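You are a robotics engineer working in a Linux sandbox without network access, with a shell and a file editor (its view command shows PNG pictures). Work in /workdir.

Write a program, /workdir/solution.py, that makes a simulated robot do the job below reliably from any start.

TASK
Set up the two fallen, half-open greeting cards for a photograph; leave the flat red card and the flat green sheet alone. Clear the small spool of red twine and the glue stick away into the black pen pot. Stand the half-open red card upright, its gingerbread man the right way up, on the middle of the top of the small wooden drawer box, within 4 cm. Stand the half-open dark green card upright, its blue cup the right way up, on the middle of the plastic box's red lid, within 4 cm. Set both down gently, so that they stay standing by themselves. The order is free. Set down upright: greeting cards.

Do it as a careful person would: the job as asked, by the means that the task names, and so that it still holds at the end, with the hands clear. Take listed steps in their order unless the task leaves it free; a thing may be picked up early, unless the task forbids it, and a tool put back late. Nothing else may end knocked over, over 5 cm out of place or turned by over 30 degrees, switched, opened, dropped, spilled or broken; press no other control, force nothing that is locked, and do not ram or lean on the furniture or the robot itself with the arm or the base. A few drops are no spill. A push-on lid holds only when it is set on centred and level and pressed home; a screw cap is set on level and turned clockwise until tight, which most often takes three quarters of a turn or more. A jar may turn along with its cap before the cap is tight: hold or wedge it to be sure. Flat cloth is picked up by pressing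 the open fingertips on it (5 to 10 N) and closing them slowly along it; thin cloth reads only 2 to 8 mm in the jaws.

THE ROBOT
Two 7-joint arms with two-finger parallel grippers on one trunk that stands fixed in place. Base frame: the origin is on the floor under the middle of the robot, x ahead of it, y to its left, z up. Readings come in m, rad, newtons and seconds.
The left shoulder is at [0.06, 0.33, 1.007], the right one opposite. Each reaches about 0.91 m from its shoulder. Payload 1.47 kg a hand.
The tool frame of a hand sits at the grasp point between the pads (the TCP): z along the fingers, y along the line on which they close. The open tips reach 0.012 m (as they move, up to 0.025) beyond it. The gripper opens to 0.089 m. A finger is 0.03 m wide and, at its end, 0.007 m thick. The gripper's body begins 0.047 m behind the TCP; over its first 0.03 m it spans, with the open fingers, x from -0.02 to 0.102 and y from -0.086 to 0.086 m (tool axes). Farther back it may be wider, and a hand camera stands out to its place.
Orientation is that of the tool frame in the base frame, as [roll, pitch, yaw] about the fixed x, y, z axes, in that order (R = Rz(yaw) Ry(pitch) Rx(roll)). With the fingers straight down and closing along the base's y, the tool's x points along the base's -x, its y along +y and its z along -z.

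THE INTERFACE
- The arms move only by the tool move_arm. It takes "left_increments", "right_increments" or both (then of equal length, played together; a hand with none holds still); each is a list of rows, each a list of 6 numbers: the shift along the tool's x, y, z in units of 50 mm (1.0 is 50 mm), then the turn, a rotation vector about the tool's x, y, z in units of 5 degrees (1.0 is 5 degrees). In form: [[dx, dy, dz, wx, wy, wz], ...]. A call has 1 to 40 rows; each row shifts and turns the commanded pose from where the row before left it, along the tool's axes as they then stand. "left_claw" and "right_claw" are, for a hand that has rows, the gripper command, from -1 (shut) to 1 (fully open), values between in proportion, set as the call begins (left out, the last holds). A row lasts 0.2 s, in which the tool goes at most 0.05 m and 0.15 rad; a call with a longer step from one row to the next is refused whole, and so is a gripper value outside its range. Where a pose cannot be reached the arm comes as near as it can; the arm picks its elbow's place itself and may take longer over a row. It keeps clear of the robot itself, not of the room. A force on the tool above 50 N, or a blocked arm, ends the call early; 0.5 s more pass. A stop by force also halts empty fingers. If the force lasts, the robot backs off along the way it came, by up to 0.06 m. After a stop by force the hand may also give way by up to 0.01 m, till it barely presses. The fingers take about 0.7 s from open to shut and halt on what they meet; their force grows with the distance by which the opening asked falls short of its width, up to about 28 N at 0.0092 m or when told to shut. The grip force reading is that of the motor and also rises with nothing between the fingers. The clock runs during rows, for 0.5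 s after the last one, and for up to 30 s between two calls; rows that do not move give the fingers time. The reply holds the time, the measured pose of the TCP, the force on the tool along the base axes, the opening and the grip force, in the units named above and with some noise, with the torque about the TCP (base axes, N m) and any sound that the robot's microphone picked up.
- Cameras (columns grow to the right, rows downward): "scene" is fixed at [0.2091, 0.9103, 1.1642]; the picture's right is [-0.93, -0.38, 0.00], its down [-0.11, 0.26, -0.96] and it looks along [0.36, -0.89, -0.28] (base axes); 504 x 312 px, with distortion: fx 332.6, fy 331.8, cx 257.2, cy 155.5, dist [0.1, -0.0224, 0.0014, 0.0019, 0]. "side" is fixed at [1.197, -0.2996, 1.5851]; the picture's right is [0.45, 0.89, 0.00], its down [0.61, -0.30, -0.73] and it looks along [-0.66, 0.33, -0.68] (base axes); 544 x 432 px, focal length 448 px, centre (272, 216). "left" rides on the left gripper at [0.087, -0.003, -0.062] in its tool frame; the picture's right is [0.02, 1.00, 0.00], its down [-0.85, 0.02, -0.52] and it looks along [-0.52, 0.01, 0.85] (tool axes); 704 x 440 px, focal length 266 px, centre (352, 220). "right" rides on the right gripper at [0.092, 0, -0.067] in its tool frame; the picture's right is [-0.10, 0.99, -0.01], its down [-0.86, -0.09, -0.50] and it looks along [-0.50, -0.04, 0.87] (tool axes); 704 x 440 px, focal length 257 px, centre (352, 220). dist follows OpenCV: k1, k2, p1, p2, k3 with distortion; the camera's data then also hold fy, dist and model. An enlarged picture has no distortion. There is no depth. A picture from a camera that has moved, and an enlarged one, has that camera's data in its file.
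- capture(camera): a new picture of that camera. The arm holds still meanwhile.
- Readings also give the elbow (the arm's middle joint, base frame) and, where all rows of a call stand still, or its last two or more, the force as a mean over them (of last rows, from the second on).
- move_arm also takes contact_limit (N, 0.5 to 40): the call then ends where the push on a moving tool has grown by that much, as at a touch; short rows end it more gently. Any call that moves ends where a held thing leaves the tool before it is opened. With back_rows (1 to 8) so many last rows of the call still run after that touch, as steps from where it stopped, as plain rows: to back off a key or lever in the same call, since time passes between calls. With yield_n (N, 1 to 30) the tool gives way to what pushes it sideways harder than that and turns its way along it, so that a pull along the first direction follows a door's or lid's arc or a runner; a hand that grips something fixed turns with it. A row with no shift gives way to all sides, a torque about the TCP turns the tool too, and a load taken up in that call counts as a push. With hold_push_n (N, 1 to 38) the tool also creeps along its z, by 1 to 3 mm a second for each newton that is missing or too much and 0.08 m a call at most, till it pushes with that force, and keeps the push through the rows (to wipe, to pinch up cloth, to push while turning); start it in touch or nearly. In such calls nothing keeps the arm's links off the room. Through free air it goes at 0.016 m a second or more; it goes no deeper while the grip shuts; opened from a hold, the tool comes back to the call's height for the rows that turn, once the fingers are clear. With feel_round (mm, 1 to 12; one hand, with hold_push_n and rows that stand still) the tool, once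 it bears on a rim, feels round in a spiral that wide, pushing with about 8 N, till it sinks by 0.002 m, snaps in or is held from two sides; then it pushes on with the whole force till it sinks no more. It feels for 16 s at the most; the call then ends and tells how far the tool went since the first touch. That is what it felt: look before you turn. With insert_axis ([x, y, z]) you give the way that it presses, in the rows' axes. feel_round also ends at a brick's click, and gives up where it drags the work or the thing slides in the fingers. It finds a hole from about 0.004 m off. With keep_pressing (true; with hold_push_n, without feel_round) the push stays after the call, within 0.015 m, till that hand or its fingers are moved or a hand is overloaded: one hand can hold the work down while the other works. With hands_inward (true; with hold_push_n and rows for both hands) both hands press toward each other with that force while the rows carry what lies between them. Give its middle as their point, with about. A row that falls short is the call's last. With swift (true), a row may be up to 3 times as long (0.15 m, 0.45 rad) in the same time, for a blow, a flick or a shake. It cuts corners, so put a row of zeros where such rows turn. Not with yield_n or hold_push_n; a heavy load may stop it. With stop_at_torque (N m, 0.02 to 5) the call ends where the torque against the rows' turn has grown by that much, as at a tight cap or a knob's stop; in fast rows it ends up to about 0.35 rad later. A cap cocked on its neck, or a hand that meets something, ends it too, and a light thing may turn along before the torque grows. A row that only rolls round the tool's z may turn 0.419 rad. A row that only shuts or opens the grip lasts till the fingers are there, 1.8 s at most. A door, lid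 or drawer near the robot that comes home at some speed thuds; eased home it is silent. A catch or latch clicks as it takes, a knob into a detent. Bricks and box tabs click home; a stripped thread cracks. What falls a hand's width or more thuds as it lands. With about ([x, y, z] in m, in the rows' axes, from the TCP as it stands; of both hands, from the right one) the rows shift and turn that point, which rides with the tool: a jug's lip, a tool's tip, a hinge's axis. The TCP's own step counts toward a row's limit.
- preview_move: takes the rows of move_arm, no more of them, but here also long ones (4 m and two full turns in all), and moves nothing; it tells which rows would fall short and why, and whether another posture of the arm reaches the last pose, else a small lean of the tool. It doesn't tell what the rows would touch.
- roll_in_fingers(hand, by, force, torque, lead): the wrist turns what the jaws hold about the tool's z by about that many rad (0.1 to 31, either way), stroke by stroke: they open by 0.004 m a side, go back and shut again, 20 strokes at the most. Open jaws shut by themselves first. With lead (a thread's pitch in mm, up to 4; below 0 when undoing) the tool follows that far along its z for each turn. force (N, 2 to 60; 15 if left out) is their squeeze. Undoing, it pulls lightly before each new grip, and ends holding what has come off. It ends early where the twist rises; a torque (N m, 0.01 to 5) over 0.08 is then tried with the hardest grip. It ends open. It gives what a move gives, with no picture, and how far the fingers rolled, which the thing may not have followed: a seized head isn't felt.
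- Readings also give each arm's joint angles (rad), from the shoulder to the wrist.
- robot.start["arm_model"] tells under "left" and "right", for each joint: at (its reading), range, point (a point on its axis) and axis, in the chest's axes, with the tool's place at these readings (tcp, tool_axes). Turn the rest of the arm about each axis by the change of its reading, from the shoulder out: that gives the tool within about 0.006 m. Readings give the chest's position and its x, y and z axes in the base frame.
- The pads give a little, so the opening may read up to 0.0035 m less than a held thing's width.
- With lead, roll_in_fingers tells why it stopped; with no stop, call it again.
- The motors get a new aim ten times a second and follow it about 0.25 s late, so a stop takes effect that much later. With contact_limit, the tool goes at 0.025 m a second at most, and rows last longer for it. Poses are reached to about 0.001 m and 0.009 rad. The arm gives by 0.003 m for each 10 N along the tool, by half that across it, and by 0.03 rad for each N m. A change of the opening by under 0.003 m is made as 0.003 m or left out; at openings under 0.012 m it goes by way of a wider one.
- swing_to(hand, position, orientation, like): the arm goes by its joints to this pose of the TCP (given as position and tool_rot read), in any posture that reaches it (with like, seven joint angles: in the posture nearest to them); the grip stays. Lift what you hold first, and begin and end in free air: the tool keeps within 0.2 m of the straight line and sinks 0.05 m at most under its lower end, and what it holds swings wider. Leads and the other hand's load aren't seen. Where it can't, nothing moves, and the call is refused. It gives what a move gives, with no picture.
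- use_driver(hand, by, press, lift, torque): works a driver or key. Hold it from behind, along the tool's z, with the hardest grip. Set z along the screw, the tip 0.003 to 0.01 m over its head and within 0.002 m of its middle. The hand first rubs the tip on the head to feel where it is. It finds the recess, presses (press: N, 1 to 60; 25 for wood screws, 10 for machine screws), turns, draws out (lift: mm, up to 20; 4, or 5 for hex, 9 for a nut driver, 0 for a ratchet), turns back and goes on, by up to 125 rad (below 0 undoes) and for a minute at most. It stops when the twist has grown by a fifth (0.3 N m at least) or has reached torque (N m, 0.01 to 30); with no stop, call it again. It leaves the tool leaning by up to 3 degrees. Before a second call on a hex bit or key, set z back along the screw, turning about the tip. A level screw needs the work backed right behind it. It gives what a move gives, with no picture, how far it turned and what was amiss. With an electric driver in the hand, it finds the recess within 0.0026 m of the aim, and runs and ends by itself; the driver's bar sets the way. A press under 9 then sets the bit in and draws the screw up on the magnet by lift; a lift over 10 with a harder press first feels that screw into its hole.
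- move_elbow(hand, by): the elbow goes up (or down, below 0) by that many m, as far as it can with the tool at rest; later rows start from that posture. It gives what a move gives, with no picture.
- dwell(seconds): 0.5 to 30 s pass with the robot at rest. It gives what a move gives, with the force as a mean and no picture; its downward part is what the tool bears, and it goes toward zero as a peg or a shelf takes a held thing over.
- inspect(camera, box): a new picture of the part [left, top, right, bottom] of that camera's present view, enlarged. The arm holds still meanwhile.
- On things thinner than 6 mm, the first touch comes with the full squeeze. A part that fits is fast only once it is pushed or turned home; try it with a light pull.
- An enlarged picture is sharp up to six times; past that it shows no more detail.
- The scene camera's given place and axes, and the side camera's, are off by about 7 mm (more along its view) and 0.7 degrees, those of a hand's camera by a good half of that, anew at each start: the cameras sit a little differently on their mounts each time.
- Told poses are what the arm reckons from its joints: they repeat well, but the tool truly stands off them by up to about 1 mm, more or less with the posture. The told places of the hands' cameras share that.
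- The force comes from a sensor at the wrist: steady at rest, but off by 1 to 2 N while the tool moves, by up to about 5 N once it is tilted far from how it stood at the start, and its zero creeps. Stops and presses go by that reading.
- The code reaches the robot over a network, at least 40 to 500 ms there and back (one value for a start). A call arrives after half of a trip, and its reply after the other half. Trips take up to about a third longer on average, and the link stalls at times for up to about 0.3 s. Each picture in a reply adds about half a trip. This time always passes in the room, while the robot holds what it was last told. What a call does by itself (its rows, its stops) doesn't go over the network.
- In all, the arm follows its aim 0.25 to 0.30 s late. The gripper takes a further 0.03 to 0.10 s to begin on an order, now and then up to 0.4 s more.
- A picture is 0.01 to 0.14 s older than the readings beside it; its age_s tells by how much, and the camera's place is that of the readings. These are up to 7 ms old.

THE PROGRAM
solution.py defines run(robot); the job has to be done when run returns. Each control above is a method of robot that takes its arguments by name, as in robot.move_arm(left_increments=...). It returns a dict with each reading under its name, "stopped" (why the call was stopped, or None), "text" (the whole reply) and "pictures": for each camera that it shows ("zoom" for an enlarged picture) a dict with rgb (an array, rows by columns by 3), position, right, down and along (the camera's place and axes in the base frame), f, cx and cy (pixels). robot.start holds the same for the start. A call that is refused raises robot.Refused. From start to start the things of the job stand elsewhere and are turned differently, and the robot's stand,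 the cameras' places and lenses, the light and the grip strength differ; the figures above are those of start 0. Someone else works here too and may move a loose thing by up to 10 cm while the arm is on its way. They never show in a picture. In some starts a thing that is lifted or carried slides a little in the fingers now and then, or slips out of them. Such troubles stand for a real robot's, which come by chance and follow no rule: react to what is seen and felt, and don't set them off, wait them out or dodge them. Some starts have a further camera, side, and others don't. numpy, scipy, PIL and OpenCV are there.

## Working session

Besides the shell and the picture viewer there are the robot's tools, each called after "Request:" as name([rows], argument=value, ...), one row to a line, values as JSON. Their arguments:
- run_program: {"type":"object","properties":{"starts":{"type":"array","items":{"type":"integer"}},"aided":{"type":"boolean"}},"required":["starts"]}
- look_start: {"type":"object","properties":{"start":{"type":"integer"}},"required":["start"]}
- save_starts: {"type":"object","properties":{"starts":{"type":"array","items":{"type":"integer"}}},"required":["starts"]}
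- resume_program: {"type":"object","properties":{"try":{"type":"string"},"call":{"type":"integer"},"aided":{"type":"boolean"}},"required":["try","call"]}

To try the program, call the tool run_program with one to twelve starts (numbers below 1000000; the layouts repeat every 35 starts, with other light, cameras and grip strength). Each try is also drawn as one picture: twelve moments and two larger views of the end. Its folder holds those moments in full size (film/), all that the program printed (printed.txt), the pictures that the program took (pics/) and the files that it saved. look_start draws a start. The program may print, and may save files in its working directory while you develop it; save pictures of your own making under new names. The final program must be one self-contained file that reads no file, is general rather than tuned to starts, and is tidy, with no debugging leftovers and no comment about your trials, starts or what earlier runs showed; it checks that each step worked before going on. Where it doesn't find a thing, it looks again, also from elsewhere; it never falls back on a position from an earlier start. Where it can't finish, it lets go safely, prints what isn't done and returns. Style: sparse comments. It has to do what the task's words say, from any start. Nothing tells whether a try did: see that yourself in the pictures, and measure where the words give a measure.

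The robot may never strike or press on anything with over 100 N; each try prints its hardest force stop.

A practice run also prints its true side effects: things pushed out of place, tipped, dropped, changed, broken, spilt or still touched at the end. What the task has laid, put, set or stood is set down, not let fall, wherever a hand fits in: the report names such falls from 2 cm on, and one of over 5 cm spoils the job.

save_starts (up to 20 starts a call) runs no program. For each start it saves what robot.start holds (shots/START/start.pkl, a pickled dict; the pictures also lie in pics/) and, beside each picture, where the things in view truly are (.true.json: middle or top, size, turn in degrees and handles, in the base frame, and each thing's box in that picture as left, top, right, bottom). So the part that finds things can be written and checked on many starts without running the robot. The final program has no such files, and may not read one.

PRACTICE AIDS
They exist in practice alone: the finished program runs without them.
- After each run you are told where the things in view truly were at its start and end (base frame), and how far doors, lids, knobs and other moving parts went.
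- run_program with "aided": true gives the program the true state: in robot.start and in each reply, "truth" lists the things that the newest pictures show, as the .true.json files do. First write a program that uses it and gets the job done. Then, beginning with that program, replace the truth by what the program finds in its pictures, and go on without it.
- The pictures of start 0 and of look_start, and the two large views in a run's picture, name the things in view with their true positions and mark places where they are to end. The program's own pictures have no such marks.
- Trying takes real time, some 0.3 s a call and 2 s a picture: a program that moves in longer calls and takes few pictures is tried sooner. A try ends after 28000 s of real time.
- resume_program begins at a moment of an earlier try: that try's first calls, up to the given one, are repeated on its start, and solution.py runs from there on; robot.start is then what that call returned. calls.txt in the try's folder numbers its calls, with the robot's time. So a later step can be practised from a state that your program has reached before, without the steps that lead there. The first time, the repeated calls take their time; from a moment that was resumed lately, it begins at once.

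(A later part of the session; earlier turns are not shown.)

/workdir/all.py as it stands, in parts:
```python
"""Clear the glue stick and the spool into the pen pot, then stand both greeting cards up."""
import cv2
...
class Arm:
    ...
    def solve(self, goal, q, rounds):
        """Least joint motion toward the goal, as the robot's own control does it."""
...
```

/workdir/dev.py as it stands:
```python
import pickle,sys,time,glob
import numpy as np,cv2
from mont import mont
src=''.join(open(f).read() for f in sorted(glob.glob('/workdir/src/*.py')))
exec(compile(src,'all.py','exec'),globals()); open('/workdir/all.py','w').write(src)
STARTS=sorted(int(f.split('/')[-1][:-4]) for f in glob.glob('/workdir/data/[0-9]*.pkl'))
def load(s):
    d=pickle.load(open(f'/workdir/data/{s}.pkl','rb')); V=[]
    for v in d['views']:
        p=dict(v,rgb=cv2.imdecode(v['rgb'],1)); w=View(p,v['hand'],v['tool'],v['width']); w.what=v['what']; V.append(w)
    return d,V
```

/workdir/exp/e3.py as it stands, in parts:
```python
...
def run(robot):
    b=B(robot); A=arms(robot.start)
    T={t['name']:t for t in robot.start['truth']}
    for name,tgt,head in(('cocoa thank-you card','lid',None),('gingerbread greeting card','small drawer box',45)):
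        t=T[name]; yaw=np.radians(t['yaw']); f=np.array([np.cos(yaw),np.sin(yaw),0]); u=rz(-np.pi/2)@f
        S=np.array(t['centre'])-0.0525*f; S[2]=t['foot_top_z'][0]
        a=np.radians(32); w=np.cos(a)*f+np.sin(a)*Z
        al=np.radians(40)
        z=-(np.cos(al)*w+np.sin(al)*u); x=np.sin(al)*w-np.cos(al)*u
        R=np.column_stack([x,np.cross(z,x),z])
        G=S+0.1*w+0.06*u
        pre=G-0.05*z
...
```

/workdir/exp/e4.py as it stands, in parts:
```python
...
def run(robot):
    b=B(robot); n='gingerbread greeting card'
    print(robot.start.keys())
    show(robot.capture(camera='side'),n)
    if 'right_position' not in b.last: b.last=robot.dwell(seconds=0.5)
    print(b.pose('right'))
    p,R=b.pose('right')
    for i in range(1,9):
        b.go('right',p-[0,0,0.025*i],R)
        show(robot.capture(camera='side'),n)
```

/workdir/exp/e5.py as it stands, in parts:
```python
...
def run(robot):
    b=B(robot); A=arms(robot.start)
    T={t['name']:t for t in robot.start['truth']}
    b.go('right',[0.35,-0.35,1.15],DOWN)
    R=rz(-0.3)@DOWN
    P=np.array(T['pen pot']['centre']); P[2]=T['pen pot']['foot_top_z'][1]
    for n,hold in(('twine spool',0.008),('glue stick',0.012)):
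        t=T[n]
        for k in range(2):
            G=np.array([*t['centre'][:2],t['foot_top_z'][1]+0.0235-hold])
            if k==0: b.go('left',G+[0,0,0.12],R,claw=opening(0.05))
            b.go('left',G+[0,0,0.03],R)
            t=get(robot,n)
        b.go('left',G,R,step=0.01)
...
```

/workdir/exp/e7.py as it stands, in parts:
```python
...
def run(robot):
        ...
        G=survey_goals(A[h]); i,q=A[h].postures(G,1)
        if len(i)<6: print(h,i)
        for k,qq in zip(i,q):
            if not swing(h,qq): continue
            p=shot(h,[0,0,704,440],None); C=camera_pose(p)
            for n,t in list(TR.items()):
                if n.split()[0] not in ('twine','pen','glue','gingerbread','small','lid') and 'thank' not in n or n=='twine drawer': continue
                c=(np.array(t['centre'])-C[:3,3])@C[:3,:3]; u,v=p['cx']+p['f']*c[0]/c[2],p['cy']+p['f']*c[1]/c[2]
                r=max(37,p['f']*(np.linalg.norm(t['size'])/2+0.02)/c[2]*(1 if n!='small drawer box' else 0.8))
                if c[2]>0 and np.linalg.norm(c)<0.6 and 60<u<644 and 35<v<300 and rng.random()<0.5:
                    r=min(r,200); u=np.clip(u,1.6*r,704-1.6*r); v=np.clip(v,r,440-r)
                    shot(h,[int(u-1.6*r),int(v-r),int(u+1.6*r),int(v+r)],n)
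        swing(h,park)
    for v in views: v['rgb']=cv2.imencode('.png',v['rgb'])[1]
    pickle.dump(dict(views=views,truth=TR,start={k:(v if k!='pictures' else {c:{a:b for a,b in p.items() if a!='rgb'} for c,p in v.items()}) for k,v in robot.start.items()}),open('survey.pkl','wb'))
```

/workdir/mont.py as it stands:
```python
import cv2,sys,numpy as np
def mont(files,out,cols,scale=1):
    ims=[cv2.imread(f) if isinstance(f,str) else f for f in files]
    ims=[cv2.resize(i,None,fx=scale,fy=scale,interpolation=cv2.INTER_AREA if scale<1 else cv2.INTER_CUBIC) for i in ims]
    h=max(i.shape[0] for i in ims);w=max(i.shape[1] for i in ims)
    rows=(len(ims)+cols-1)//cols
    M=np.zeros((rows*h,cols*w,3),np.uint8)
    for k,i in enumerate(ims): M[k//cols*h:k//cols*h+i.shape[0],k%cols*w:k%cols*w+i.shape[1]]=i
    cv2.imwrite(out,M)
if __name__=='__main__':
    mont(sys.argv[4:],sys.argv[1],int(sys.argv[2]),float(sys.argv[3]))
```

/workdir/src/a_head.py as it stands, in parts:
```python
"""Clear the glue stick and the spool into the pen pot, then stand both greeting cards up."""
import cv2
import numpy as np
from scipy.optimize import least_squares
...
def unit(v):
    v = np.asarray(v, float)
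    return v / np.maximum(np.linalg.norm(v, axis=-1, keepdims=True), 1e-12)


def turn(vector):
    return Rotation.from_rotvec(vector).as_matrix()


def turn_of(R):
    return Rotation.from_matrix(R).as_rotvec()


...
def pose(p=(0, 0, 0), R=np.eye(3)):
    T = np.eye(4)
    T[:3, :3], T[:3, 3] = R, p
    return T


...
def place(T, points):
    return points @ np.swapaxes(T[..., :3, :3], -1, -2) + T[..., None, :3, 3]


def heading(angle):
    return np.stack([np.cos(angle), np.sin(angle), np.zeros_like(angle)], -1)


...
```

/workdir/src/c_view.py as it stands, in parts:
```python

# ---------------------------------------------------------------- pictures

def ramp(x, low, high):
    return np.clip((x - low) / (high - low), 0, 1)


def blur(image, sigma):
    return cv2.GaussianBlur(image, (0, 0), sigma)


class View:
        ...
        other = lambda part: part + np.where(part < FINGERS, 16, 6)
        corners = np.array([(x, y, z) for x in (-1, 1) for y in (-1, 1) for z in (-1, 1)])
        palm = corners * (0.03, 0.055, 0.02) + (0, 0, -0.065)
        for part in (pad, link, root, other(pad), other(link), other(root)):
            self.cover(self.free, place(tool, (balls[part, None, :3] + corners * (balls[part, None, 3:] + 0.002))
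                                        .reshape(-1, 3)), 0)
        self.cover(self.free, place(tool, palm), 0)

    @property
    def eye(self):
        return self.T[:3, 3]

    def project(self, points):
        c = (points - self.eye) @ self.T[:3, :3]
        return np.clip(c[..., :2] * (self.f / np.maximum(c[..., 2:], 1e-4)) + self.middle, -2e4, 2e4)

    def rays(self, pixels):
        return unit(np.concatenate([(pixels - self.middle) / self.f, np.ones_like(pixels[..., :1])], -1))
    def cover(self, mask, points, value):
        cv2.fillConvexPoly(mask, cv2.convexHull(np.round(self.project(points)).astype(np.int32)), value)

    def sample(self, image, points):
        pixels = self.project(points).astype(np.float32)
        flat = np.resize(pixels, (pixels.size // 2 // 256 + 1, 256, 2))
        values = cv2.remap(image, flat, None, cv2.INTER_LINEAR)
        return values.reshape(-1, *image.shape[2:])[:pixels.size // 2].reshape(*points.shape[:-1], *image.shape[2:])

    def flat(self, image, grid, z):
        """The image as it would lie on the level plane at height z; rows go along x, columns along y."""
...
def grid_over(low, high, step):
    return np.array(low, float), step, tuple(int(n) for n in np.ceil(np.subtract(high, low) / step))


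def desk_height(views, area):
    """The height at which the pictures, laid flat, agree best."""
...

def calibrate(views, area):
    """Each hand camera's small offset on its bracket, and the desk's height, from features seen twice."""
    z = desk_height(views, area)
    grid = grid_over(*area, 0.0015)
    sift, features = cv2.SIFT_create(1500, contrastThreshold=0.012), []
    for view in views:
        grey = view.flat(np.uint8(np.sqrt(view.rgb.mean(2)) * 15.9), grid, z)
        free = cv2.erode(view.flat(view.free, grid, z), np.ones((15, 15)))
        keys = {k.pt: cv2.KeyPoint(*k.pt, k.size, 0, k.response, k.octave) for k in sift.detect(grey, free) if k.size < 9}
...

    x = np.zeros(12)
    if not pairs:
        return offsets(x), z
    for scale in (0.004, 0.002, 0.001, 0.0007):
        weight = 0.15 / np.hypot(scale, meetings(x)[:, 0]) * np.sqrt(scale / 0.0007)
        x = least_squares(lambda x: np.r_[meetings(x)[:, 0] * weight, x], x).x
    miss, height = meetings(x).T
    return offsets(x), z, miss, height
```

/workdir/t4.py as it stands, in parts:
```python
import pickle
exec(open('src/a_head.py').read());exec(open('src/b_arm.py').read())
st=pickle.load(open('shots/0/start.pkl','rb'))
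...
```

View /workdir/v/a.png

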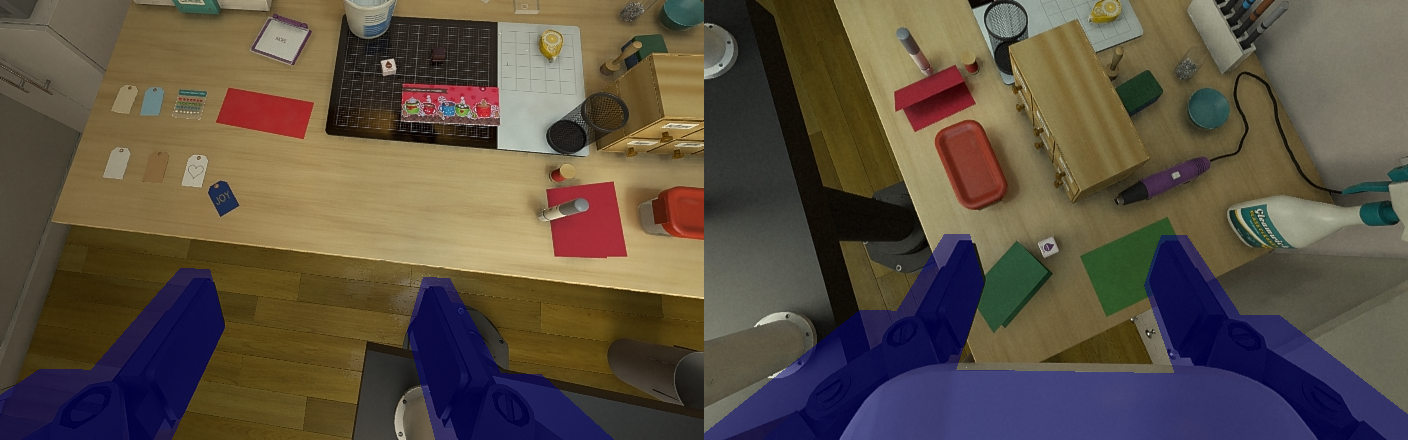

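```bash
cd /workdir; sed -i 's/    return offsets(x), z, miss, height/    return offsets(x), z, miss, height, pairs/' src/c_view.py; cat > t6.py <<'E'
from dev import *
area=((0.05,-0.85),(1.1,0.9))
for s in (5,15):
    d,V=load(s); S=[v for v in V if not v.what]
    print([round(v['age_s'],2) for v in d['views'] if not v['what']], S[0].f,S[-1].f,S[0].middle,{k:v for k,v in d['start']['pictures']['left'].items() if k in('f','cx','cy','fy','dist')})
    fix,z,miss,h,pairs=calibrate(S,area); desk=d['truth']['glue stick']['foot_top_z'][0]
    k=0
    for a,ra,b,rb in pairs:
        m=miss[k:k+len(ra)]*1e3; hh=(h[k:k+len(ra)]-desk)*1e3; k+=len(ra)
        if len(ra)>(45 if s==5 else 110): print(s,S.index(a),S.index(b),len(ra),np.round(np.percentile(m,[20,50,80]),1),np.round(np.percentile(hh,[20,50,80]),1))
    if s==5:
        g=grid_over((0.1,0),(1.0,1.1),0.002)
        for v in S: v.T=v.told@fix[v.hand]
        mont([v.flat(v.rgb*v.free[...,None],g,desk+0.007)[...,::-1] for v in S[:6]],'v/a.png',3,1)
E
python3 t6.py
```

```text
[0.08, 0.07, 0.07, 0.1, 0.08, 0.1, 0.08, 0.08, 0.08, 0.1, 0.1, 0.08] 223.4 242.2 [351.5 219.5] {'f': 223.4, 'cx': 352.0, 'cy': 220.0}
5 4 0 61 [-2.6 -0.9  0.2] [ 0.9 38.6 87.5]
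5 5 1 48 [-2.5  0.1  5.7] [-8.6 -4.4  3.3]
5 5 3 48 [-5.9 -0.5  2.6] [-38.2   2.6  33.8]
5 7 1 65 [-4.9  0.1  2. ] [-12.7  -4.6   7.4]
5 7 2 52 [-7.9 -2.2  4.7] [-13.8  -2.4  18.8]
5 8 5 48 [-5.5 -0.4  4.6] [-15.8  -2.9   5.9]
5 8 7 61 [-12.5  -2.1   1.8] [-20.8  -8.1   6.5]
5 9 5 51 [-3.4 -1.1  2.4] [-11.3   2.9  30.6]
5 9 7 57 [-1.3  0.5  3. ] [-6.5  1.6 28.6]
5 9 8 58 [-5.6 -0.2  2.4] [-7.7 -0.8 12.6]
5 10 6 65 [0.3 3.3 8. ] [-260.7  -23.8   26.2]
5 11 1 48 [-17.4  -2.6   1.7] [-15.7  -3.7  13.6]
[0.03, 0.06, 0.05, 0.05, 0.03, 0.05, 0.05, 0.05, 0.04, 0.02, 0.03, 0.03] 275.0 251.4 [351.5 219.5] {'f': 275.0, 'cx': 352.0, 'cy': 220.0}
15 2 0 112 [-0.1  0.3  8.6] [5.8 7.6 9.4]
15 3 0 114 [-0.3  0.1  0.5] [6.2 8.5 9.8]
15 4 0 167 [-0.9 -0.1  1.5] [ 2.4  9.1 26.6]
15 4 1 129 [-0.5 -0.2  0.6] [ 6.8  9.  10. ]
15 4 3 118 [-0.9  0.1  0.5] [6.6 8.7 9.6]
15 5 0 133 [-0.3 -0.   1.7] [6.4 8.8 9.8]
15 5 1 118 [-0.5 -0.1  1.1] [ 5.7  9.3 10.7]
15 5 2 114 [-0.4  0.1  0.3] [5.  7.4 8.6]
15 5 3 148 [-0.6  0.3  0.8] [1.1 7.5 9.6]
15 5 4 161 [-0.3  0.1  0.6] [ 6.6  9.  10.3]
15 8 0 115 [-0.7 -0.2  0.4] [6.3 7.4 9.1]
15 8 3 140 [-0.4  0.2  1.1] [-7.1  7.8 10. ]
15 8 4 126 [-0.5 -0.   2.4] [0.5 8.9 9.5]
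15 8 5 139 [-1.5 -0.2  0.1] [2.5 7.6 9.3]
```

View /workdir/v/a.png

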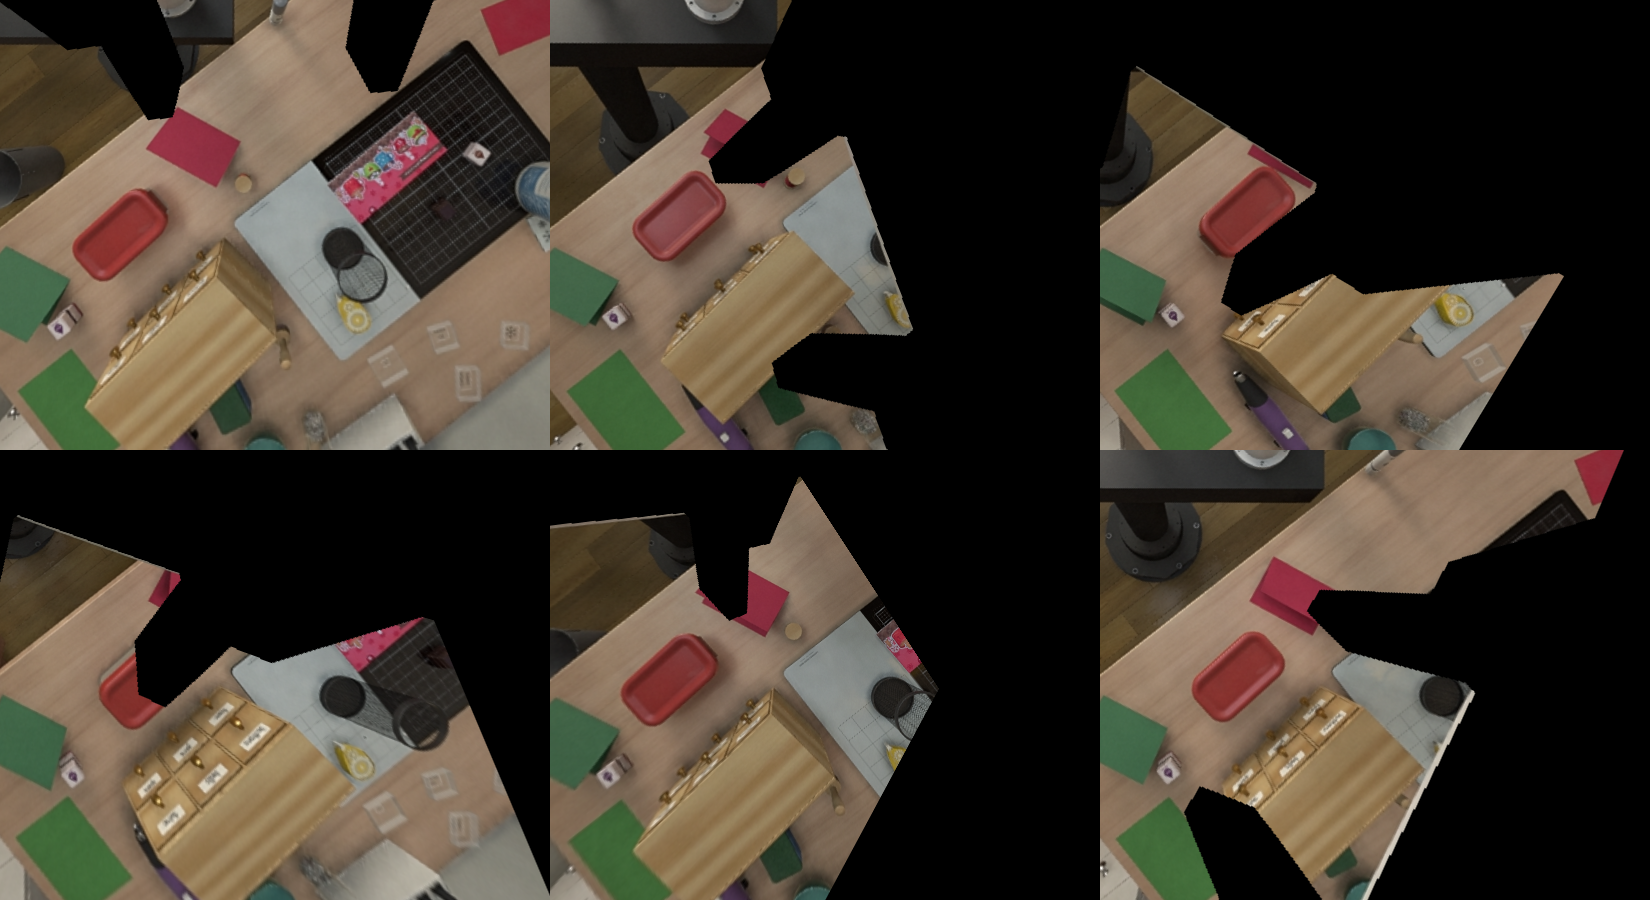

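```bash
cd /workdir; python3 - <<'E'
s=open('src/c_view.py').read()
s=s[:s.index('def calibrate')].rstrip()+'\n'
open('src/c_view.py','w').write(s)
E
cat > t7.py <<'E'
from dev import *
import matplotlib; matplotlib.use('Agg'); import matplotlib.pyplot as plt
fig,ax=plt.subplots(1,2,figsize=(19,9))
col=dict(red='r',green='g',lid='orange',cap='b',body='c',desk='y',box='brown',pot='k',mat='m')
for s in STARTS:
    d,V=load(s); T=d['truth']; desk=T['glue stick']['foot_top_z'][0]
    c=lambda n:np.array(T[n]['centre'])
    g=c('glue stick')
    pts=dict(red=c('gingerbread greeting card'),green=c('cocoa thank-you card'),lid=c('lid'),cap=g+(0,0,0.035),body=g-(0,0,0.005),box=c('small drawer box')+(0,0,0.064),pot=c('pen pot')-(0,0,0.045),
       desk=np.r_[(c('lid')+c('cocoa thank-you card'))[:2]/2,desk])
    for v in V:
        im=blur(v.rgb.astype(np.float32),1.2)+6
        for k,p in pts.items():
            if v.sample(v.free,p[None])[0]>0:
                r,gg,b=np.log(v.sample(im,p[None])[0])
                ax[0].plot(r-gg,b-gg,'.',color=col[k],ms=4); ax[1].plot(r-b,np.exp((r+gg+b)/3),'.',color=col[k],ms=4)
ax[0].grid();ax[1].grid();plt.tight_layout();plt.savefig('v/a.png',dpi=90)
E
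python3 t7.py
```

```text
Traceback (most recent call last):
  File "/workdir/t7.py", line 2, in <module>
    import matplotlib; matplotlib.use('Agg'); import matplotlib.pyplot as plt
    ^^^^^^^^^^^^^^^^^
ModuleNotFoundError: No module named 'matplotlib'
```

View /workdir/v/a.png

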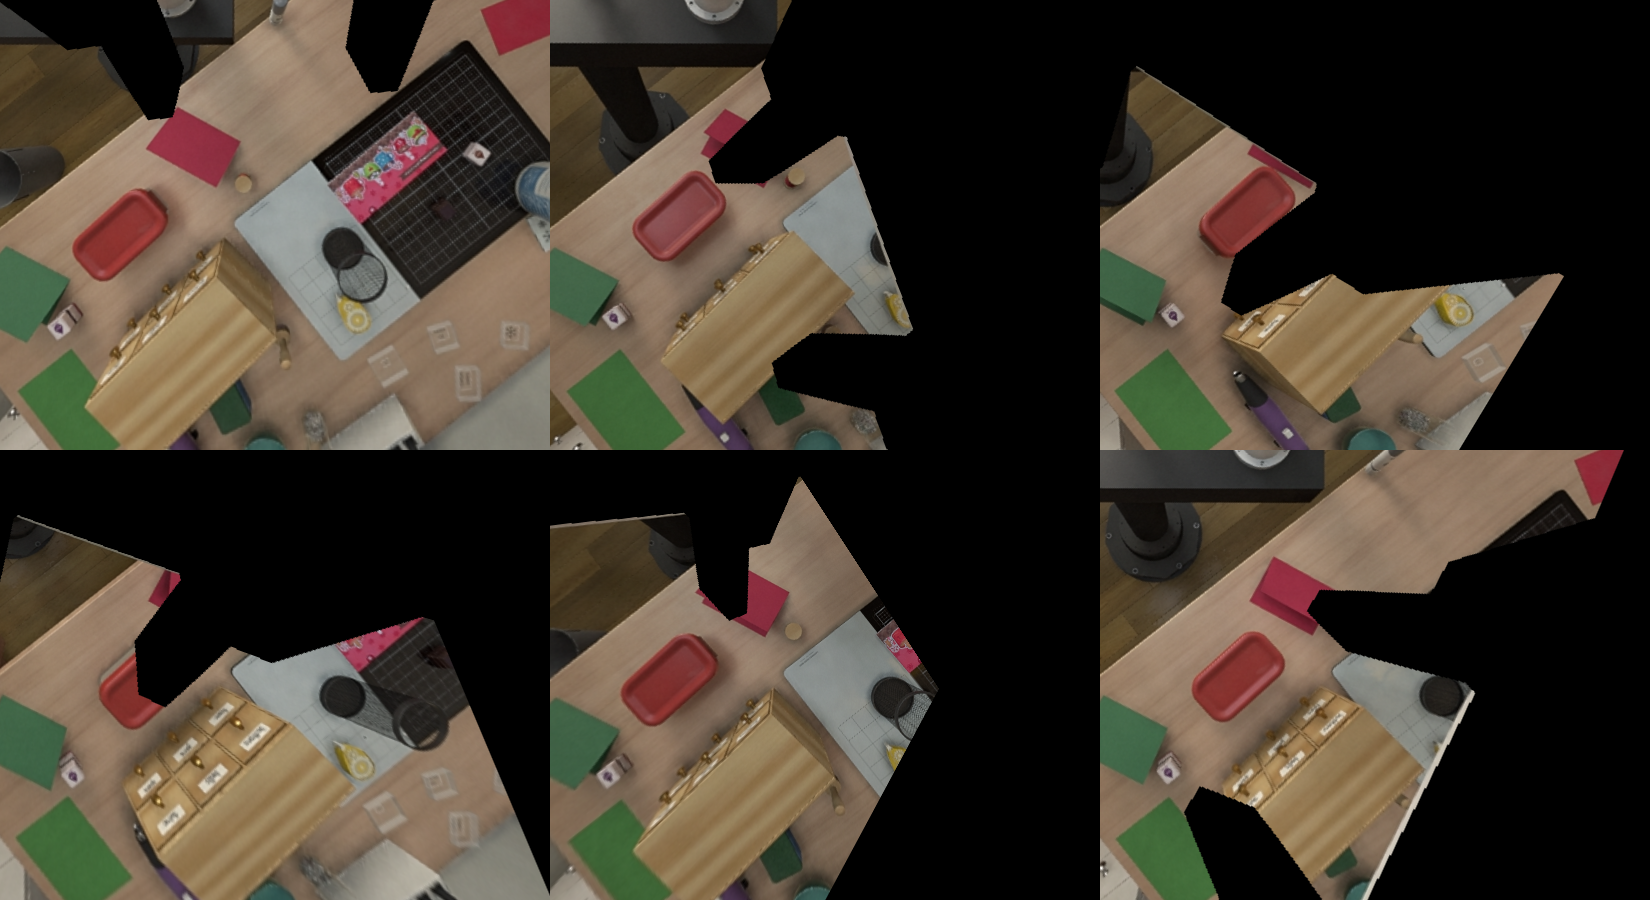

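```bash
cd /workdir; cat > t7.py <<'E'
from dev import *
R={}
for s in STARTS:
    d,V=load(s); T=d['truth']; desk=T['glue stick']['foot_top_z'][0]
    c=lambda n:np.array(T[n]['centre'])
    g=c('glue stick')
    pts=dict(red=c('gingerbread greeting card'),green=c('cocoa thank-you card'),lid=c('lid'),cap=g+(0,0,0.035),body=g-(0,0,0.005),box=c('small drawer box')+(0,0,0.064),pot=c('pen pot')-(0,0,0.045),
       desk=np.r_[(c('lid')+c('cocoa thank-you card'))[:2]/2,desk],spooltop=c('twine spool')+(0,0,0.016))
    for v in V:
        im=blur(v.rgb.astype(np.float32),1.2)+6
        for k,p in pts.items():
            if v.sample(v.free,p[None])[0]>0:
                r,gg,b=np.log(v.sample(im,p[None])[0]); R.setdefault(k,[]).append((r-gg,b-gg,r-b,np.exp((r+gg+b)/3)))
np.set_printoptions(suppress=True,linewidth=200)
for k,x in R.items():
    P=np.percentile(x,[1,10,50,90,99],axis=0).T
    print('%8s'%k,len(x),'r-g',np.round(P[0],2),'b-g',np.round(P[1],2),'r-b',np.round(P[2],2),'l',np.round(P[3]))
E
python3 t7.py
```

```text
     red 224 r-g [0.9  0.96 1.1  1.22 1.29] b-g [-0.14 -0.11  0.17  0.36  0.41] r-b [0.71 0.76 0.92 1.14 1.27] l [29. 69. 79. 89. 96.]
     lid 202 r-g [0.46 0.59 0.92 1.05 1.15] b-g [-0.45 -0.2  -0.06  0.11  0.17] r-b [0.38 0.58 0.97 1.19 1.49] l [ 56.  61.  75. 101. 124.]
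     cap 164 r-g [-0.12 -0.1  -0.04  0.07  0.24] b-g [-0.2  -0.06  0.    0.06  0.12] r-b [-0.17 -0.14 -0.04  0.09  0.37] l [ 67.  81. 123. 144. 154.]
    body 173 r-g [-0.06 -0.03  0.03  0.2   0.38] b-g [-0.27 -0.19 -0.08  0.01  0.07] r-b [-0.09 -0.01  0.13  0.3   0.52] l [ 60.  72. 108. 147. 189.]
     pot 204 r-g [-0.05 -0.03  0.04  0.1   0.18] b-g [-0.39 -0.19 -0.08 -0.    0.06] r-b [-0.04 -0.01  0.11  0.23  0.57] l [ 30.  35.  41.  55. 142.]
spooltop 248 r-g [0.06 0.09 0.17 0.24 1.06] b-g [-0.51 -0.47 -0.35 -0.27 -0.14] r-b [0.34 0.42 0.55 0.64 1.19] l [ 75. 107. 128. 146. 161.]
    desk 190 r-g [0.   0.06 0.11 0.89 1.07] b-g [-0.42 -0.38 -0.22 -0.08  0.09] r-b [0.21 0.29 0.41 0.98 1.34] l [ 56.  69. 118. 141. 155.]
   green 115 r-g [-0.66 -0.57 -0.51 -0.41 -0.35] b-g [-0.52 -0.41 -0.31 -0.25 -0.21] r-b [-0.31 -0.28 -0.17 -0.07  0.01] l [45. 52. 69. 79. 86.]
     box 155 r-g [0.06 0.09 0.15 0.2  0.24] b-g [-0.49 -0.45 -0.36 -0.23 -0.2 ] r-b [0.34 0.38 0.5  0.62 0.67] l [ 88.  98. 119. 135. 145.]
```

```bash
cd /workdir; python3 - <<'E'
s=open('src/c_view.py').read()
s=s.replace('''    @property
    def eye(self):''','''    @cached_property
    def smooth(self):
        return blur(self.rgb, 0.7)

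    @cached_property
    def colours(self):
        r, g, b = np.log(self.smooth.astype(np.float32) + 6).transpose(2, 0, 1)
        light, plain = np.exp((r + g + b) / 3), ramp(np.abs(r - g), 0.35, 0.2)
        maps = dict(red=ramp(r - g, 0.38, 0.6), green=ramp(g - r, 0.1, 0.3), dark=ramp(light, 80, 55) * plain,
                    grey=ramp(np.abs(r - b), 0.3, 0.12) * ramp(light, 45, 65) * plain,
                    wood=ramp(r - b, 0.15, 0.3) * ramp(r - g, 0.5, 0.35) * ramp(r - g, -0.1, 0))
        return {name: np.uint8(255 * m) for name, m in maps.items()}

    @property
    def eye(self):''')
open('src/c_view.py','w').write(s)
s=open('src/a_head.py').read()
s=s.replace('import cv2\n','from functools import cached_property\n\nimport cv2\n',1)
open('src/a_head.py','w').write(s)
E
cat > src/d_shape.py <<'E'


# ---------------------------------------------------------------- the things' shapes

LEAF, CARD_HEIGHT, HALF_OPEN = 0.105, 0.148, np.radians(16)
SPOOL_RADIUS, SPOOL_HEIGHT, STICK_RADIUS, STICK_HEIGHT = 0.016, 0.032, 0.0123, 0.097
POT_RADIUS, POT_HEIGHT, POT_FLOOR = 0.04, 0.098, 0.004
LID_TOP, BOX_TOP = 0.068, 0.128


def edges(points, along, first, second, crease, thick=0.0):
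    """Rows of edge samples: point, direction, the two faces' normals, whether it shows between them, half thickness."""
    points = np.asarray(points, float)
    parts = [np.broadcast_to(v, points.shape) for v in (points, along, first, second)]
    return np.column_stack([*parts, np.full(len(points), crease), np.full(len(points), thick)])


def line(a, b, first, second, crease, step=0.008):
    count = max(2, round(np.linalg.norm(b - a) / step))
    return edges(a + (b - a) * (np.arange(count)[:, None] + 0.5) / count, unit(b - a), first, second, crease)


def ring(core, radius, z):
    """Points and outward normals round a rectangle of half sides `core`, grown by `radius`."""
    points, normals = [], []
    corners = np.array([(1, 1, 0), (-1, 1, 0), (-1, -1, 0), (1, -1, 0)]) * (*core, 0)
    for k, corner in enumerate(corners):
        arc = heading((k + (np.arange(6) + 0.5) / 6) * np.pi / 2)[:6 * (radius > 0)]
        side = corners[(k + 1) % 4] - corner
        count = round(np.linalg.norm(side) / 0.01)
        points += [corner] * len(arc) + [corner + side * (j + 0.5) / count for j in range(count)]
        normals += [*arc] + [heading((k + 1) * np.pi / 2)] * count
    return np.array(points) + radius * np.array(normals) + z * Z, np.array(normals)


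def loft(core, profile):
    """The level edges of a convex body with this profile of (radius, height, crease), from the bottom up."""
    steps = np.diff(np.array(profile)[:, :2], axis=0)
    faces = [(0, -1), *unit(steps[:, ::-1] * (1, -1)), (0, 1)]
    out = []
    for (radius, z, crease), below, above in zip(profile, faces, faces[1:]):
        p, n = ring(core, radius, z)
        out.append(edges(p, np.cross(Z, n), below[0] * n + below[1] * Z, above[0] * n + above[1] * Z, crease))
    return np.vstack(out)


def barrel(radius, low, high):
    """The upright outline of a cylinder."""
    angles = np.arange(24) * np.pi / 12
    return np.vstack([line(radius * heading(a) + low * Z, radius * heading(a) + high * Z,
                           heading(a - np.pi / 24), heading(a + np.pi / 24), 0, 0.004) for a in angles])


def wire(radius, z, thick):
    p, n = ring((0, 0), radius, z)
    return np.vstack([edges(p, np.cross(Z, n), unit(Z + 0.01 * s * n), unit(0.01 * s * n - Z), 0, thick) for s in (1, -1)])


def patch(origin, a, b, counts):
    return np.array([origin + a * (i + 0.5) / counts[0] + b * (j + 0.5) / counts[1]
                     for i in range(counts[0]) for j in range(counts[1])])


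class Shape:
    """outline: edge samples; hull: points that span it; skin: (colour, points, weight); rests: its turns at rest."""

    def __init__(self, outline, hull, skin, rests=(np.eye(3),), turns=1, tint=None):
        self.outline, self.hull, self.skin, self.rests, self.turns, self.tint = outline, hull, skin, rests, turns, tint
        low, high = hull.min(0), hull.max(0)
        self.centre, self.half = (low + high) / 2, (high - low) / 2


def leaf(side):
    """Direction from the fold and outward normal of the front (-1) or back (1) leaf. The card's z is its up."""
    along = heading(side * HALF_OPEN)
    return along, side * np.cross(Z, along)


def card_shape(colour, tint):
    top, outline, skin = CARD_HEIGHT * Z, [], []
    for side in (-1, 1):
        along, normal = leaf(side)
        end = LEAF * along
        outline += [line(0 * Z, end, normal, -Z, 1), line(top, top + end, normal, Z, 1), line(end, end + top, normal, X, 1)]
        skin.append(patch(0 * Z, end, top, (5, 6)))
    outline.append(line(0 * Z, top, leaf(-1)[1], leaf(1)[1], 0))
    hull = np.array([p + z for p in (0 * Z, LEAF * leaf(-1)[0], LEAF * leaf(1)[0]) for z in (0 * Z, top)])
    lying = np.array([leaf(-1)[0], -Z, -leaf(-1)[1]])
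    return Shape(np.vstack(outline), hull, [(colour, np.vstack(skin), 1)], (lying, np.eye(3), turn(np.pi / 2 * Y)), 1, tint)


def column(radius, low, high):
    return np.vstack([ring((0, 0), radius, z)[0] for z in (low, high)])


def make_shapes():
    redder, greener, darker = np.array([0.7, -0.7, 0]), np.array([-0.7, 0.7, 0]), np.full(3, -0.58)
    upright_or_lying = (np.eye(3), turn(np.pi / 2 * Y))
    halo = lambda radius, z: ring((0, 0), radius, z)[0][::2]
    lid_core, box_core = np.array([0.055, 0.019]), np.array([0.142, 0.059])
    lid = Shape(loft(lid_core, [(0.029, 0.058, 0), (0.029, 0.063, 0), (0.027, 0.066, 0), (0.023, LID_TOP, 0)]),
                np.vstack([ring(lid_core, 0.03, z)[0] for z in (0, LID_TOP)]),
                [("red", patch(np.array([-0.075, -0.04, 0.065]), 0.15 * X, 0.08 * Y, (7, 4)), 1)], turns=2, tint=redder)
    corners = [np.array([sx, sy, 0]) * (*box_core, 0) for sx in (-1, 1) for sy in (-1, 1)]
    box = Shape(np.vstack([loft(box_core, [(0, 0, 0), (0, BOX_TOP, 1)])]
                          + [line(c, c + BOX_TOP * Z, np.sign(c) * X, np.sign(c) * Y, 0) for c in corners]),
                np.array([c + z * Z for c in corners for z in (0, BOX_TOP)]),
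                [("wood", patch(corners[0] + BOX_TOP * Z, 2 * box_core[0] * X, 2 * box_core[1] * Y, (8, 4)), 1)], turns=2)
    pot = Shape(np.vstack([wire(0.038, 0.096, 0.002), loft((0, 0), [(0.038, 0, 0), (0.038, 0.008, 1)])]),
                column(POT_RADIUS, 0, POT_HEIGHT),
                [("dark", halo(0.025, POT_FLOOR), 1), ("dark", halo(0.055, POT_FLOOR), -0.5)], turns=0, tint=darker)
    spool = Shape(np.vstack([loft((0, 0), [(SPOOL_RADIUS, 0, 1), (SPOOL_RADIUS, SPOOL_HEIGHT, 1)]),
                             barrel(0.014, 0.006, 0.016)]), column(SPOOL_RADIUS, 0, SPOOL_HEIGHT),
                  [("red", halo(0.005, 0.01), 1.5), ("wood", halo(0.007, SPOOL_HEIGHT), 0.5), ("red", halo(0.03, 0.016), -1)],
                  upright_or_lying, 0)
    dome = [(STICK_RADIUS, 0, 0), (STICK_RADIUS, 0.062, 1), (STICK_RADIUS, 0.092, 0), (0.01, 0.0955, 0), (0.005, 0.097, 0)]
    stick = Shape(np.vstack([loft((0, 0), dome), barrel(STICK_RADIUS, 0.015, 0.09)]), column(STICK_RADIUS, 0, STICK_HEIGHT),
                  [("grey", np.vstack([halo(0.004, z) for z in (0.05, 0.07, 0.088)]), 1),
                   ("grey", np.vstack([halo(0.028, z) for z in (0.07, 0.088)]), -0.7)], upright_or_lying, 0)
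    return {"lid": lid, "green card": card_shape("green", greener), "red card": card_shape("red", redder),
            "drawer box": box, "pen pot": pot, "glue stick": stick, "spool": spool}


SHAPES = make_shapes()


class Thing:
    def __init__(self, name, T):
        self.name, self.shape, self.T, self.score = name, SHAPES[name], np.array(T), 0.0

    @property
    def hull(self):
        return place(self.T, self.shape.hull)

    @property
    def centre(self):
        return place(self.T, self.shape.centre[None])[0]

    def nudge(self, step):
        R, centre = turn(step[3:]), self.centre
        self.T = pose(centre + step[:3] - R @ centre, R) @ self.T
E
cat > src/e_find.py <<'E'


# ---------------------------------------------------------------- finding things

def open_pixels(view, thing, others):
    """Where the picture is neither hand nor another thing that hides this one or has its colour."""
    mask = view.free.copy()
    for other in others:
        nearer = thing.T.any() and np.linalg.norm(other.centre - view.eye) < np.linalg.norm(thing.centre - view.eye)
        if other.name != "pen pot" and (nearer or other.shape.skin[0][0] == thing.shape.skin[0][0]):
            view.cover(mask, other.hull, 0)
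    return mask


def scan(thing, view, mask, reach):
    """Edge strength across the thing's expected outline: points, outward directions, offsets and strengths."""
    rows = thing.shape.outline
    eye = (view.eye - thing.T[:3, 3]) @ thing.T[:3, :3]
    sight = unit(eye - rows[:, :3])
    first, second = (sight * rows[:, 6:9]).sum(1), (sight * rows[:, 9:12]).sum(1)
    rim, out = first * second < 0, np.cross(rows[:, 3:6], sight)
    shown = (rim | (np.minimum(first, second) > 0.1) & (rows[:, 12] > 0)) & (np.linalg.norm(out, axis=1) > 0.25)
    rows, rim, out = rows[shown], rim[shown], unit(out[shown])
    out *= np.sign((out * (rows[:, 6:9] + rows[:, 9:12])).sum(1))[:, None]
    points, out = place(thing.T, rows[:, :3] + out * rows[:, 13:]), out @ thing.T[:3, :3].T
    pixel = np.abs((points - view.eye) @ view.T[:3, 2]) / view.f
    offsets = np.maximum(reach / 7, 0.7 * pixel)[:, None] * np.arange(-8, 9)
    probes = points[:, None] + offsets[..., None] * out[:, None]
    seen = view.sample(mask, probes[:, 4:13:4]).all(1)
    if not seen.any():
        return None
    inside = view.sample(view.free, probes[seen]) > 0
    rgb = view.sample(view.smooth, probes[seen]).astype(np.float32)
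    drop = (rgb[:, :-2] - rgb[:, 2:]) / (rgb.mean(1, keepdims=True) + 15)
    strength = np.linalg.norm(drop, axis=2)
    if thing.shape.tint is not None:
        strength = np.where(rim[seen, None], np.maximum(drop @ thing.shape.tint, 0), 0.5 * strength)
    return points[seen], out[seen], offsets[seen, 1:-1], strength * inside[:, :-2] * inside[:, 2:], pixel[seen]


def measure(thing, view, mask, reach):
    """How far the pictured edges lie from the expected ones: points, directions, misses and weights."""
    scanned = scan(thing, view, mask, reach)
    if scanned is None:
        return np.zeros((0, 3)), np.zeros((0, 3)), np.zeros(0), np.zeros(0)
    points, out, offsets, strength, pixel = scanned
    before, middle, after = strength[:, :-2], strength[:, 1:-1], strength[:, 2:]
    clear = np.where((middle >= before) & (middle >= after), middle / (middle + 0.1), 0)
    clear = clear * np.exp(-0.5 * (offsets[:, 1:-1] / np.maximum(0.7 * reach, 1.5 * pixel[:, None])) ** 2)
    i, k = np.arange(len(points)), clear.argmax(1)
    a, b, c = before[i, k], middle[i, k], after[i, k]
    miss = offsets[i, k + 1] + (offsets[:, 1] - offsets[:, 0]) * np.clip((a - c) / (2 * (a - 2 * b + c) - 1e-6), -0.5, 0.5)
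    return points, out, miss, clear[i, k] ** 2 / (0.001 ** 2 + pixel ** 2)


def resting(thing, floor):
    """The step (shift and turn) that would bring the thing to rest on a level floor, and the tilt it has."""
    ups = [thing.T[:3, :3] @ (rest[2] * flip) for rest in thing.shape.rests for flip in ((1, 1, 1), (1, -1, -1))]
    if thing.shape.turns == 0:
        axis = thing.T[:3, 2]
        ups = [axis, -axis] + [unit(Z - axis * axis[2] + 1e-9)] * (len(thing.shape.rests) > 1)
    up = max(ups, key=lambda v: v[2])
    height = ((thing.centre - thing.hull) @ up).max()
    return np.r_[0, 0, floor + height - thing.centre[2], np.cross(up, Z)]


def fit(thing, views, others, floor, reaches=(0.016, 0.011, 0.007, 0.004, 0.003), firm=(0.003, 0.02)):
    """Draw the thing's outline onto the pictured edges; `firm` tells how near to resting on `floor` it is taken to be."""
    masks = [open_pixels(view, thing, others) for view in views]
    prior = np.array([0, 0, firm[0] ** -2, firm[1] ** -2, firm[1] ** -2, 0])
    for reach in reaches:
        points, out, miss, weight = map(np.concatenate, zip(*(measure(thing, v, m, reach) for v, m in zip(views, masks))))
        J, step = np.hstack([out, np.cross(points - thing.centre, out)]), np.zeros(6)
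        rest = resting(thing, floor)
        for _ in range(4):
            w = 0.1 * weight / (1 + ((miss - J @ step) / (0.25 * reach)) ** 2)
            step = np.linalg.solve((J.T * w) @ J + np.diag(prior + np.r_[[0.02 ** -2] * 3, [0.3 ** -2] * 3]),
                                   (J.T * w) @ miss + prior * rest)
        thing.nudge(step)
    thing.score = rate(thing, views, masks)
    return thing


def rate(thing, views, masks):
    """0 to 1: how well outline and colours agree with the pictures."""
    support, count, tones = 0.0, 15.0, np.zeros((len(thing.shape.skin), 2))
    for view, mask in zip(views, masks):
        scanned = scan(thing, view, mask, 0.008)
        if scanned is not None:
            strength = scanned[3]
            on, around = strength[:, 6:9].max(1), np.median(strength, axis=1)
            support += np.maximum(0, (on - around) / (on + around + 0.05)).sum()
            count += len(on)
        for k, (colour, points, _) in enumerate(thing.shape.skin):
            points = place(thing.T, points)
            seen = view.sample(mask, points)
            tones[k] += seen @ (view.sample(view.colours[colour], points) / 255), seen.sum(dtype=int)
    thing.parts = support / count, tones[:, 0] / (tones[:, 1] + 2)
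    tone = tones[:, 0] / (tones[:, 1] + 2) @ [weight for *_, weight in thing.shape.skin]
    return support / count * np.clip(tone, 0, 1)


class Layers:
    """Colours and edges of several pictures, laid flat at any height and averaged."""

    STEP = 0.005

    def __init__(self, views, masks, area):
        self.views, self.masks, self.cache = views, masks, {}
        self.grid = grid_over(*area, self.STEP)

    def get(self, kind, z):
        key = kind, round(z / 0.003)
        if key not in self.cache:
            total, count = 0, 0.7
            for view, mask in zip(self.views, self.masks):
                seen = cv2.erode(view.flat(mask, self.grid, z), np.ones((3, 3))).astype(np.float32)
                if seen.any():
                    layer = self.edges(view, z) if kind == "edge" else view.flat(view.colours[kind], self.grid, z) / 255
                    total, count = total + layer * seen, count + seen
            self.cache[key] = np.broadcast_to(total / count, self.grid[2])
        return self.cache[key]

    def edges(self, view, z):
        """Complex: the size tells how clear an edge is, the angle is twice that of its normal."""
        corner, step, (rows, columns) = self.grid
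        flat = np.log(view.flat(view.smooth, (corner - step / 4, step / 2, (2 * rows, 2 * columns)), z) + np.float32(15))
        gx, gy = cv2.Sobel(flat, -1, 0, 1, scale=0.25), cv2.Sobel(flat, -1, 1, 0, scale=0.25)
        ones = np.ones((1, 3))
        twice = np.dstack([cv2.transform(gx * gx - gy * gy, ones), cv2.transform(2 * gx * gy, ones)])
        twice /= cv2.transform(gx * gx + gy * gy, ones)[..., None] + 0.01
        return blur(cv2.resize(twice, (columns, rows), interpolation=cv2.INTER_AREA), 0.7) @ np.array([1, 1j], np.complex64)


def guesses(name, views, others, area, floor, rests, count):
    """The best places and turns of a thing at rest, by trying them all."""
    shape, margin = SHAPES[name], 34
    masks = [open_pixels(view, Thing(name, np.zeros((4, 4))), others) for view in views]
    layers = Layers(views, masks, (np.subtract(area[0], margin * Layers.STEP), np.add(area[1], margin * Layers.STEP)))
    rows, columns = np.array(layers.grid[2]) - 2 * margin
    found = []
    for rest in (shape.rests[k] for k in rests if k < len(shape.rests)):
        T = pose(-rest @ shape.centre, rest)
        T[2, 3] += floor - place(T, shape.hull)[:, 2].min()
        probes = []
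        for colour, points, weight in shape.skin:
            probes += [(layers.get(colour, round(p[2] / 0.006) * 0.006), p, 0, weight / len(points)) for p in place(T, points)]
        points, along = place(T, shape.outline[:, :3]), shape.outline[:, 3:6] @ rest.T
        level = np.abs(along[:, 2]) < 0.01
        level &= points[:, 2] > points[level, 2].max() - 0.003
        probes += [(layers.get("edge", points[level, 2].mean()), p, np.arctan2(t[1], t[0]), -1.5 / level.sum())
                   for p, t in zip(points[level], along[level])]
        best, best_yaw = np.full((rows, columns), -9, np.float32), np.zeros((rows, columns))
        span = 2 * np.pi / max(1, shape.turns) if shape.turns or rest[2, 2] < 0.5 else 0.01
        for yaw in np.arange(0, span, min(0.3, 0.008 / shape.half.max())):
            score, R = np.zeros((rows, columns), np.float32), turn(yaw * Z)[:2, :2] / Layers.STEP
            for layer, p, angle, weight in probes:
                i, j = np.round(R @ p[:2]).astype(int) + margin
                part = layer[i:i + rows, j:j + columns]
                score += weight * ((part * np.exp(-2j * (angle + yaw))).real if np.iscomplexobj(part) else part)
            best_yaw[score > best] = yaw
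            best = np.maximum(best, score)
        for i, j in zip(*np.nonzero((best >= cv2.dilate(best, np.ones((5, 5)))) & (best > 0.1))):
            found.append((best[i, j], (*(area[0] + Layers.STEP * np.array([i, j])), 0), best_yaw[i, j], T))
    found.sort(key=lambda item: -item[0])
    return [Thing(name, pose(p, turn(yaw * Z)) @ T) for _, p, yaw, T in found[:count]]
E
cat >> dev.py <<'E'
NAMES={'lid':'lid','green card':'cocoa thank-you card','red card':'gingerbread greeting card','drawer box':'small drawer box','pen pot':'pen pot','glue stick':'glue stick','spool':'twine spool'}
def true_thing(name,t):
    c=np.array(t['centre']); yaw=np.radians(t['yaw']); foot=t['foot_top_z'][0]
    if 'card' in name:
        f=heading(yaw); R=turn(yaw*Z)@SHAPES[name].rests[0]
        return Thing(name,pose(np.r_[c[:2],foot]-0.0525*f-0.074*R[:,2],R))
    if name=='lid': foot=t['foot_top_z'][1]-0.068
    if name=='drawer box': c=c+0.0085*np.cross(Z,heading(yaw))
    return Thing(name,pose((*c[:2],foot),turn(yaw*Z)))
def err(a,b):
    d=(a.centre-b.centre)*1e3; n=a.shape.turns
    w=np.degrees(turn_of(a.T[:3,:3]@b.T[:3,:3].T)); x=a.T[:3,0];y=b.T[:3,0]
    yaw=np.degrees(np.arctan2(x[1],x[0])-np.arctan2(y[1],y[0])); yaw=0 if n==0 else (yaw+180/n)%(360/n)-180/n
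    return np.r_[d,yaw]
def draw(v,things,scale=1):
    im=cv2.resize(v.rgb[...,::-1],None,fx=scale,fy=scale,interpolation=cv2.INTER_CUBIC)
    for t in things:
        s=scan(t,v,v.free,0.004)
        if s is None: continue
        for p in (v.project(s[0])+0.5)*scale-0.5: cv2.circle(im,tuple(np.int32(p*16)),20,(255,255,0),-1,cv2.LINE_AA,4)
    return im
np.set_printoptions(suppress=True,linewidth=220)
E
cat > t8.py <<'E'
from dev import *
area=(np.array([0.0,-0.95]),np.array([1.0,0.95]))
for s in [int(a) for a in sys.argv[1:]] or STARTS:
    d,V=load(s); S=[v for v in V if not v.what]; t0=time.time()
    z=desk_height(S,area); known=[]; print('start',s,'z',round(z-d['truth']['glue stick']['foot_top_z'][0],3))
    for n in SHAPES:
        t0=time.time(); G=guesses(n,S,known,area,z,[0],5); t1=time.time(); tt=true_thing(n,d['truth'][NAMES[n]])
        G=[fit(g,S,known,z,firm=(0.01,0.2 if 'card' in n else 0.02)) for g in G]; b=max(G,key=lambda g:g.score); known.append(b)
        print('  %10s'%n,'%.1f %.1f'%(t1-t0,time.time()-t1),np.round(err(b,tt),1),' '.join('%.2f%s'%(g.score,'*'*int(np.linalg.norm(g.centre-tt.centre)<0.02)) for g in G),np.round(b.parts[0],2),np.round(b.parts[1],2))
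E
python3 t8.py 0 1 5
```

```text
start 0 z 0.001
         lid 0.7 0.1 [ 0.3 -2.1  2.9  0.1] 0.41* 0.16 0.11 0.10 0.07 0.43 [0.97]
  green card 0.6 0.1 [ 1.5 -0.4 -0.7 -0.5] 0.49* 0.28 0.16 0.00 0.00 0.49 [0.99]
    red card 0.6 0.1 [ 1.9 -1.9  2.8 -0.4] 0.44* 0.35 0.29 0.06 0.21 0.46 [0.97]
  drawer box 0.9 0.2 [-18.6  -4.8  -1.   -0.3] 0.26* 0.19 0.18 0.20 0.17 0.26 [0.99]
     pen pot 0.2 0.1 [0.8 0.7 0.1 0. ] 0.45* 0.14 0.18 0.22 0.20 0.49 [0.98 0.13]
  glue stick 0.2 0.1 [-0.2  1.4 -2.   0. ] 0.19* 0.14 0.06 0.09 0.05 0.3 [0.76 0.18]
       spool 0.2 0.1 [ 0.9 -0.8  1.2  0. ] 0.30* 0.23 0.25 0.18 0.21 0.3 [0.36 0.95 0.02]
start 1 z 0.007
         lid 0.7 0.1 [-4.7  4.9  7.   0.3] 0.31* 0.15 0.13 0.10 0.10 0.32 [0.97]
  green card 0.6 0.1 [ 1.6  3.7 -1.8  0.1] 0.32* 0.14 0.19 0.14 0.00 0.34 [0.95]
    red card 0.6 0.1 [ 5.   3.1 12.  -3.9] 0.31* 0.18 0.17 0.11 0.00 0.33 [0.95]
  drawer box 0.8 0.2 [-25.6   1.4   4.   -2. ] 0.19 0.13 0.13 0.14 0.14 0.19 [0.99]
     pen pot 0.2 0.1 [-1.6  3.7 -5.3  0. ] 0.55* 0.17 0.19 0.21 0.17 0.6 [0.96 0.05]
  glue stick 0.2 0.1 [ 1.1  0.6 -2.2  0. ] 0.18* 0.07 0.04 0.11 0.07 0.32 [0.69 0.18]
       spool 0.2 0.1 [162.1 679.6   6.8   0. ] 0.15 0.17 0.15 0.24 0.18 0.24 [0.97 0.66 0.77]
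start 5 z -0.004
         lid 0.7 0.1 [-3.  -5.7 -5.7  0.1] 0.39* 0.12 0.21 0.10 0.11 0.4 [0.98]
  green card 0.6 0.1 [ 3.  -5.9 -0.4  0.6] 0.33* 0.24 0.17 0.12 0.00 0.34 [0.95]
    red card 0.6 0.1 [ -2.6 -10.7  -1.   -1.2] 0.51* 0.00 0.06 0.05 0.12 0.52 [0.97]
  drawer box 0.8 0.2 [-18.7 -23.   -2.6   0.1] 0.22 0.15 0.14 0.13 0.16 0.22 [0.99]
     pen pot 0.2 0.1 [ 8.4  2.6 -8.8  0. ] 0.39* 0.26 0.12 0.10 0.17 0.47 [0.9  0.15]
  glue stick 0.2 0.1 [-10.1   0.8  -7.4   0. ] 0.28* 0.13 0.13 0.10 0.09 0.36 [0.86 0.12]
       spool 0.2 0.1 [ 60.1 225.   -3.5   0. ] 0.31 0.21 0.22 0.21 0.25 0.31 [0.95 0.05 0.24]
```

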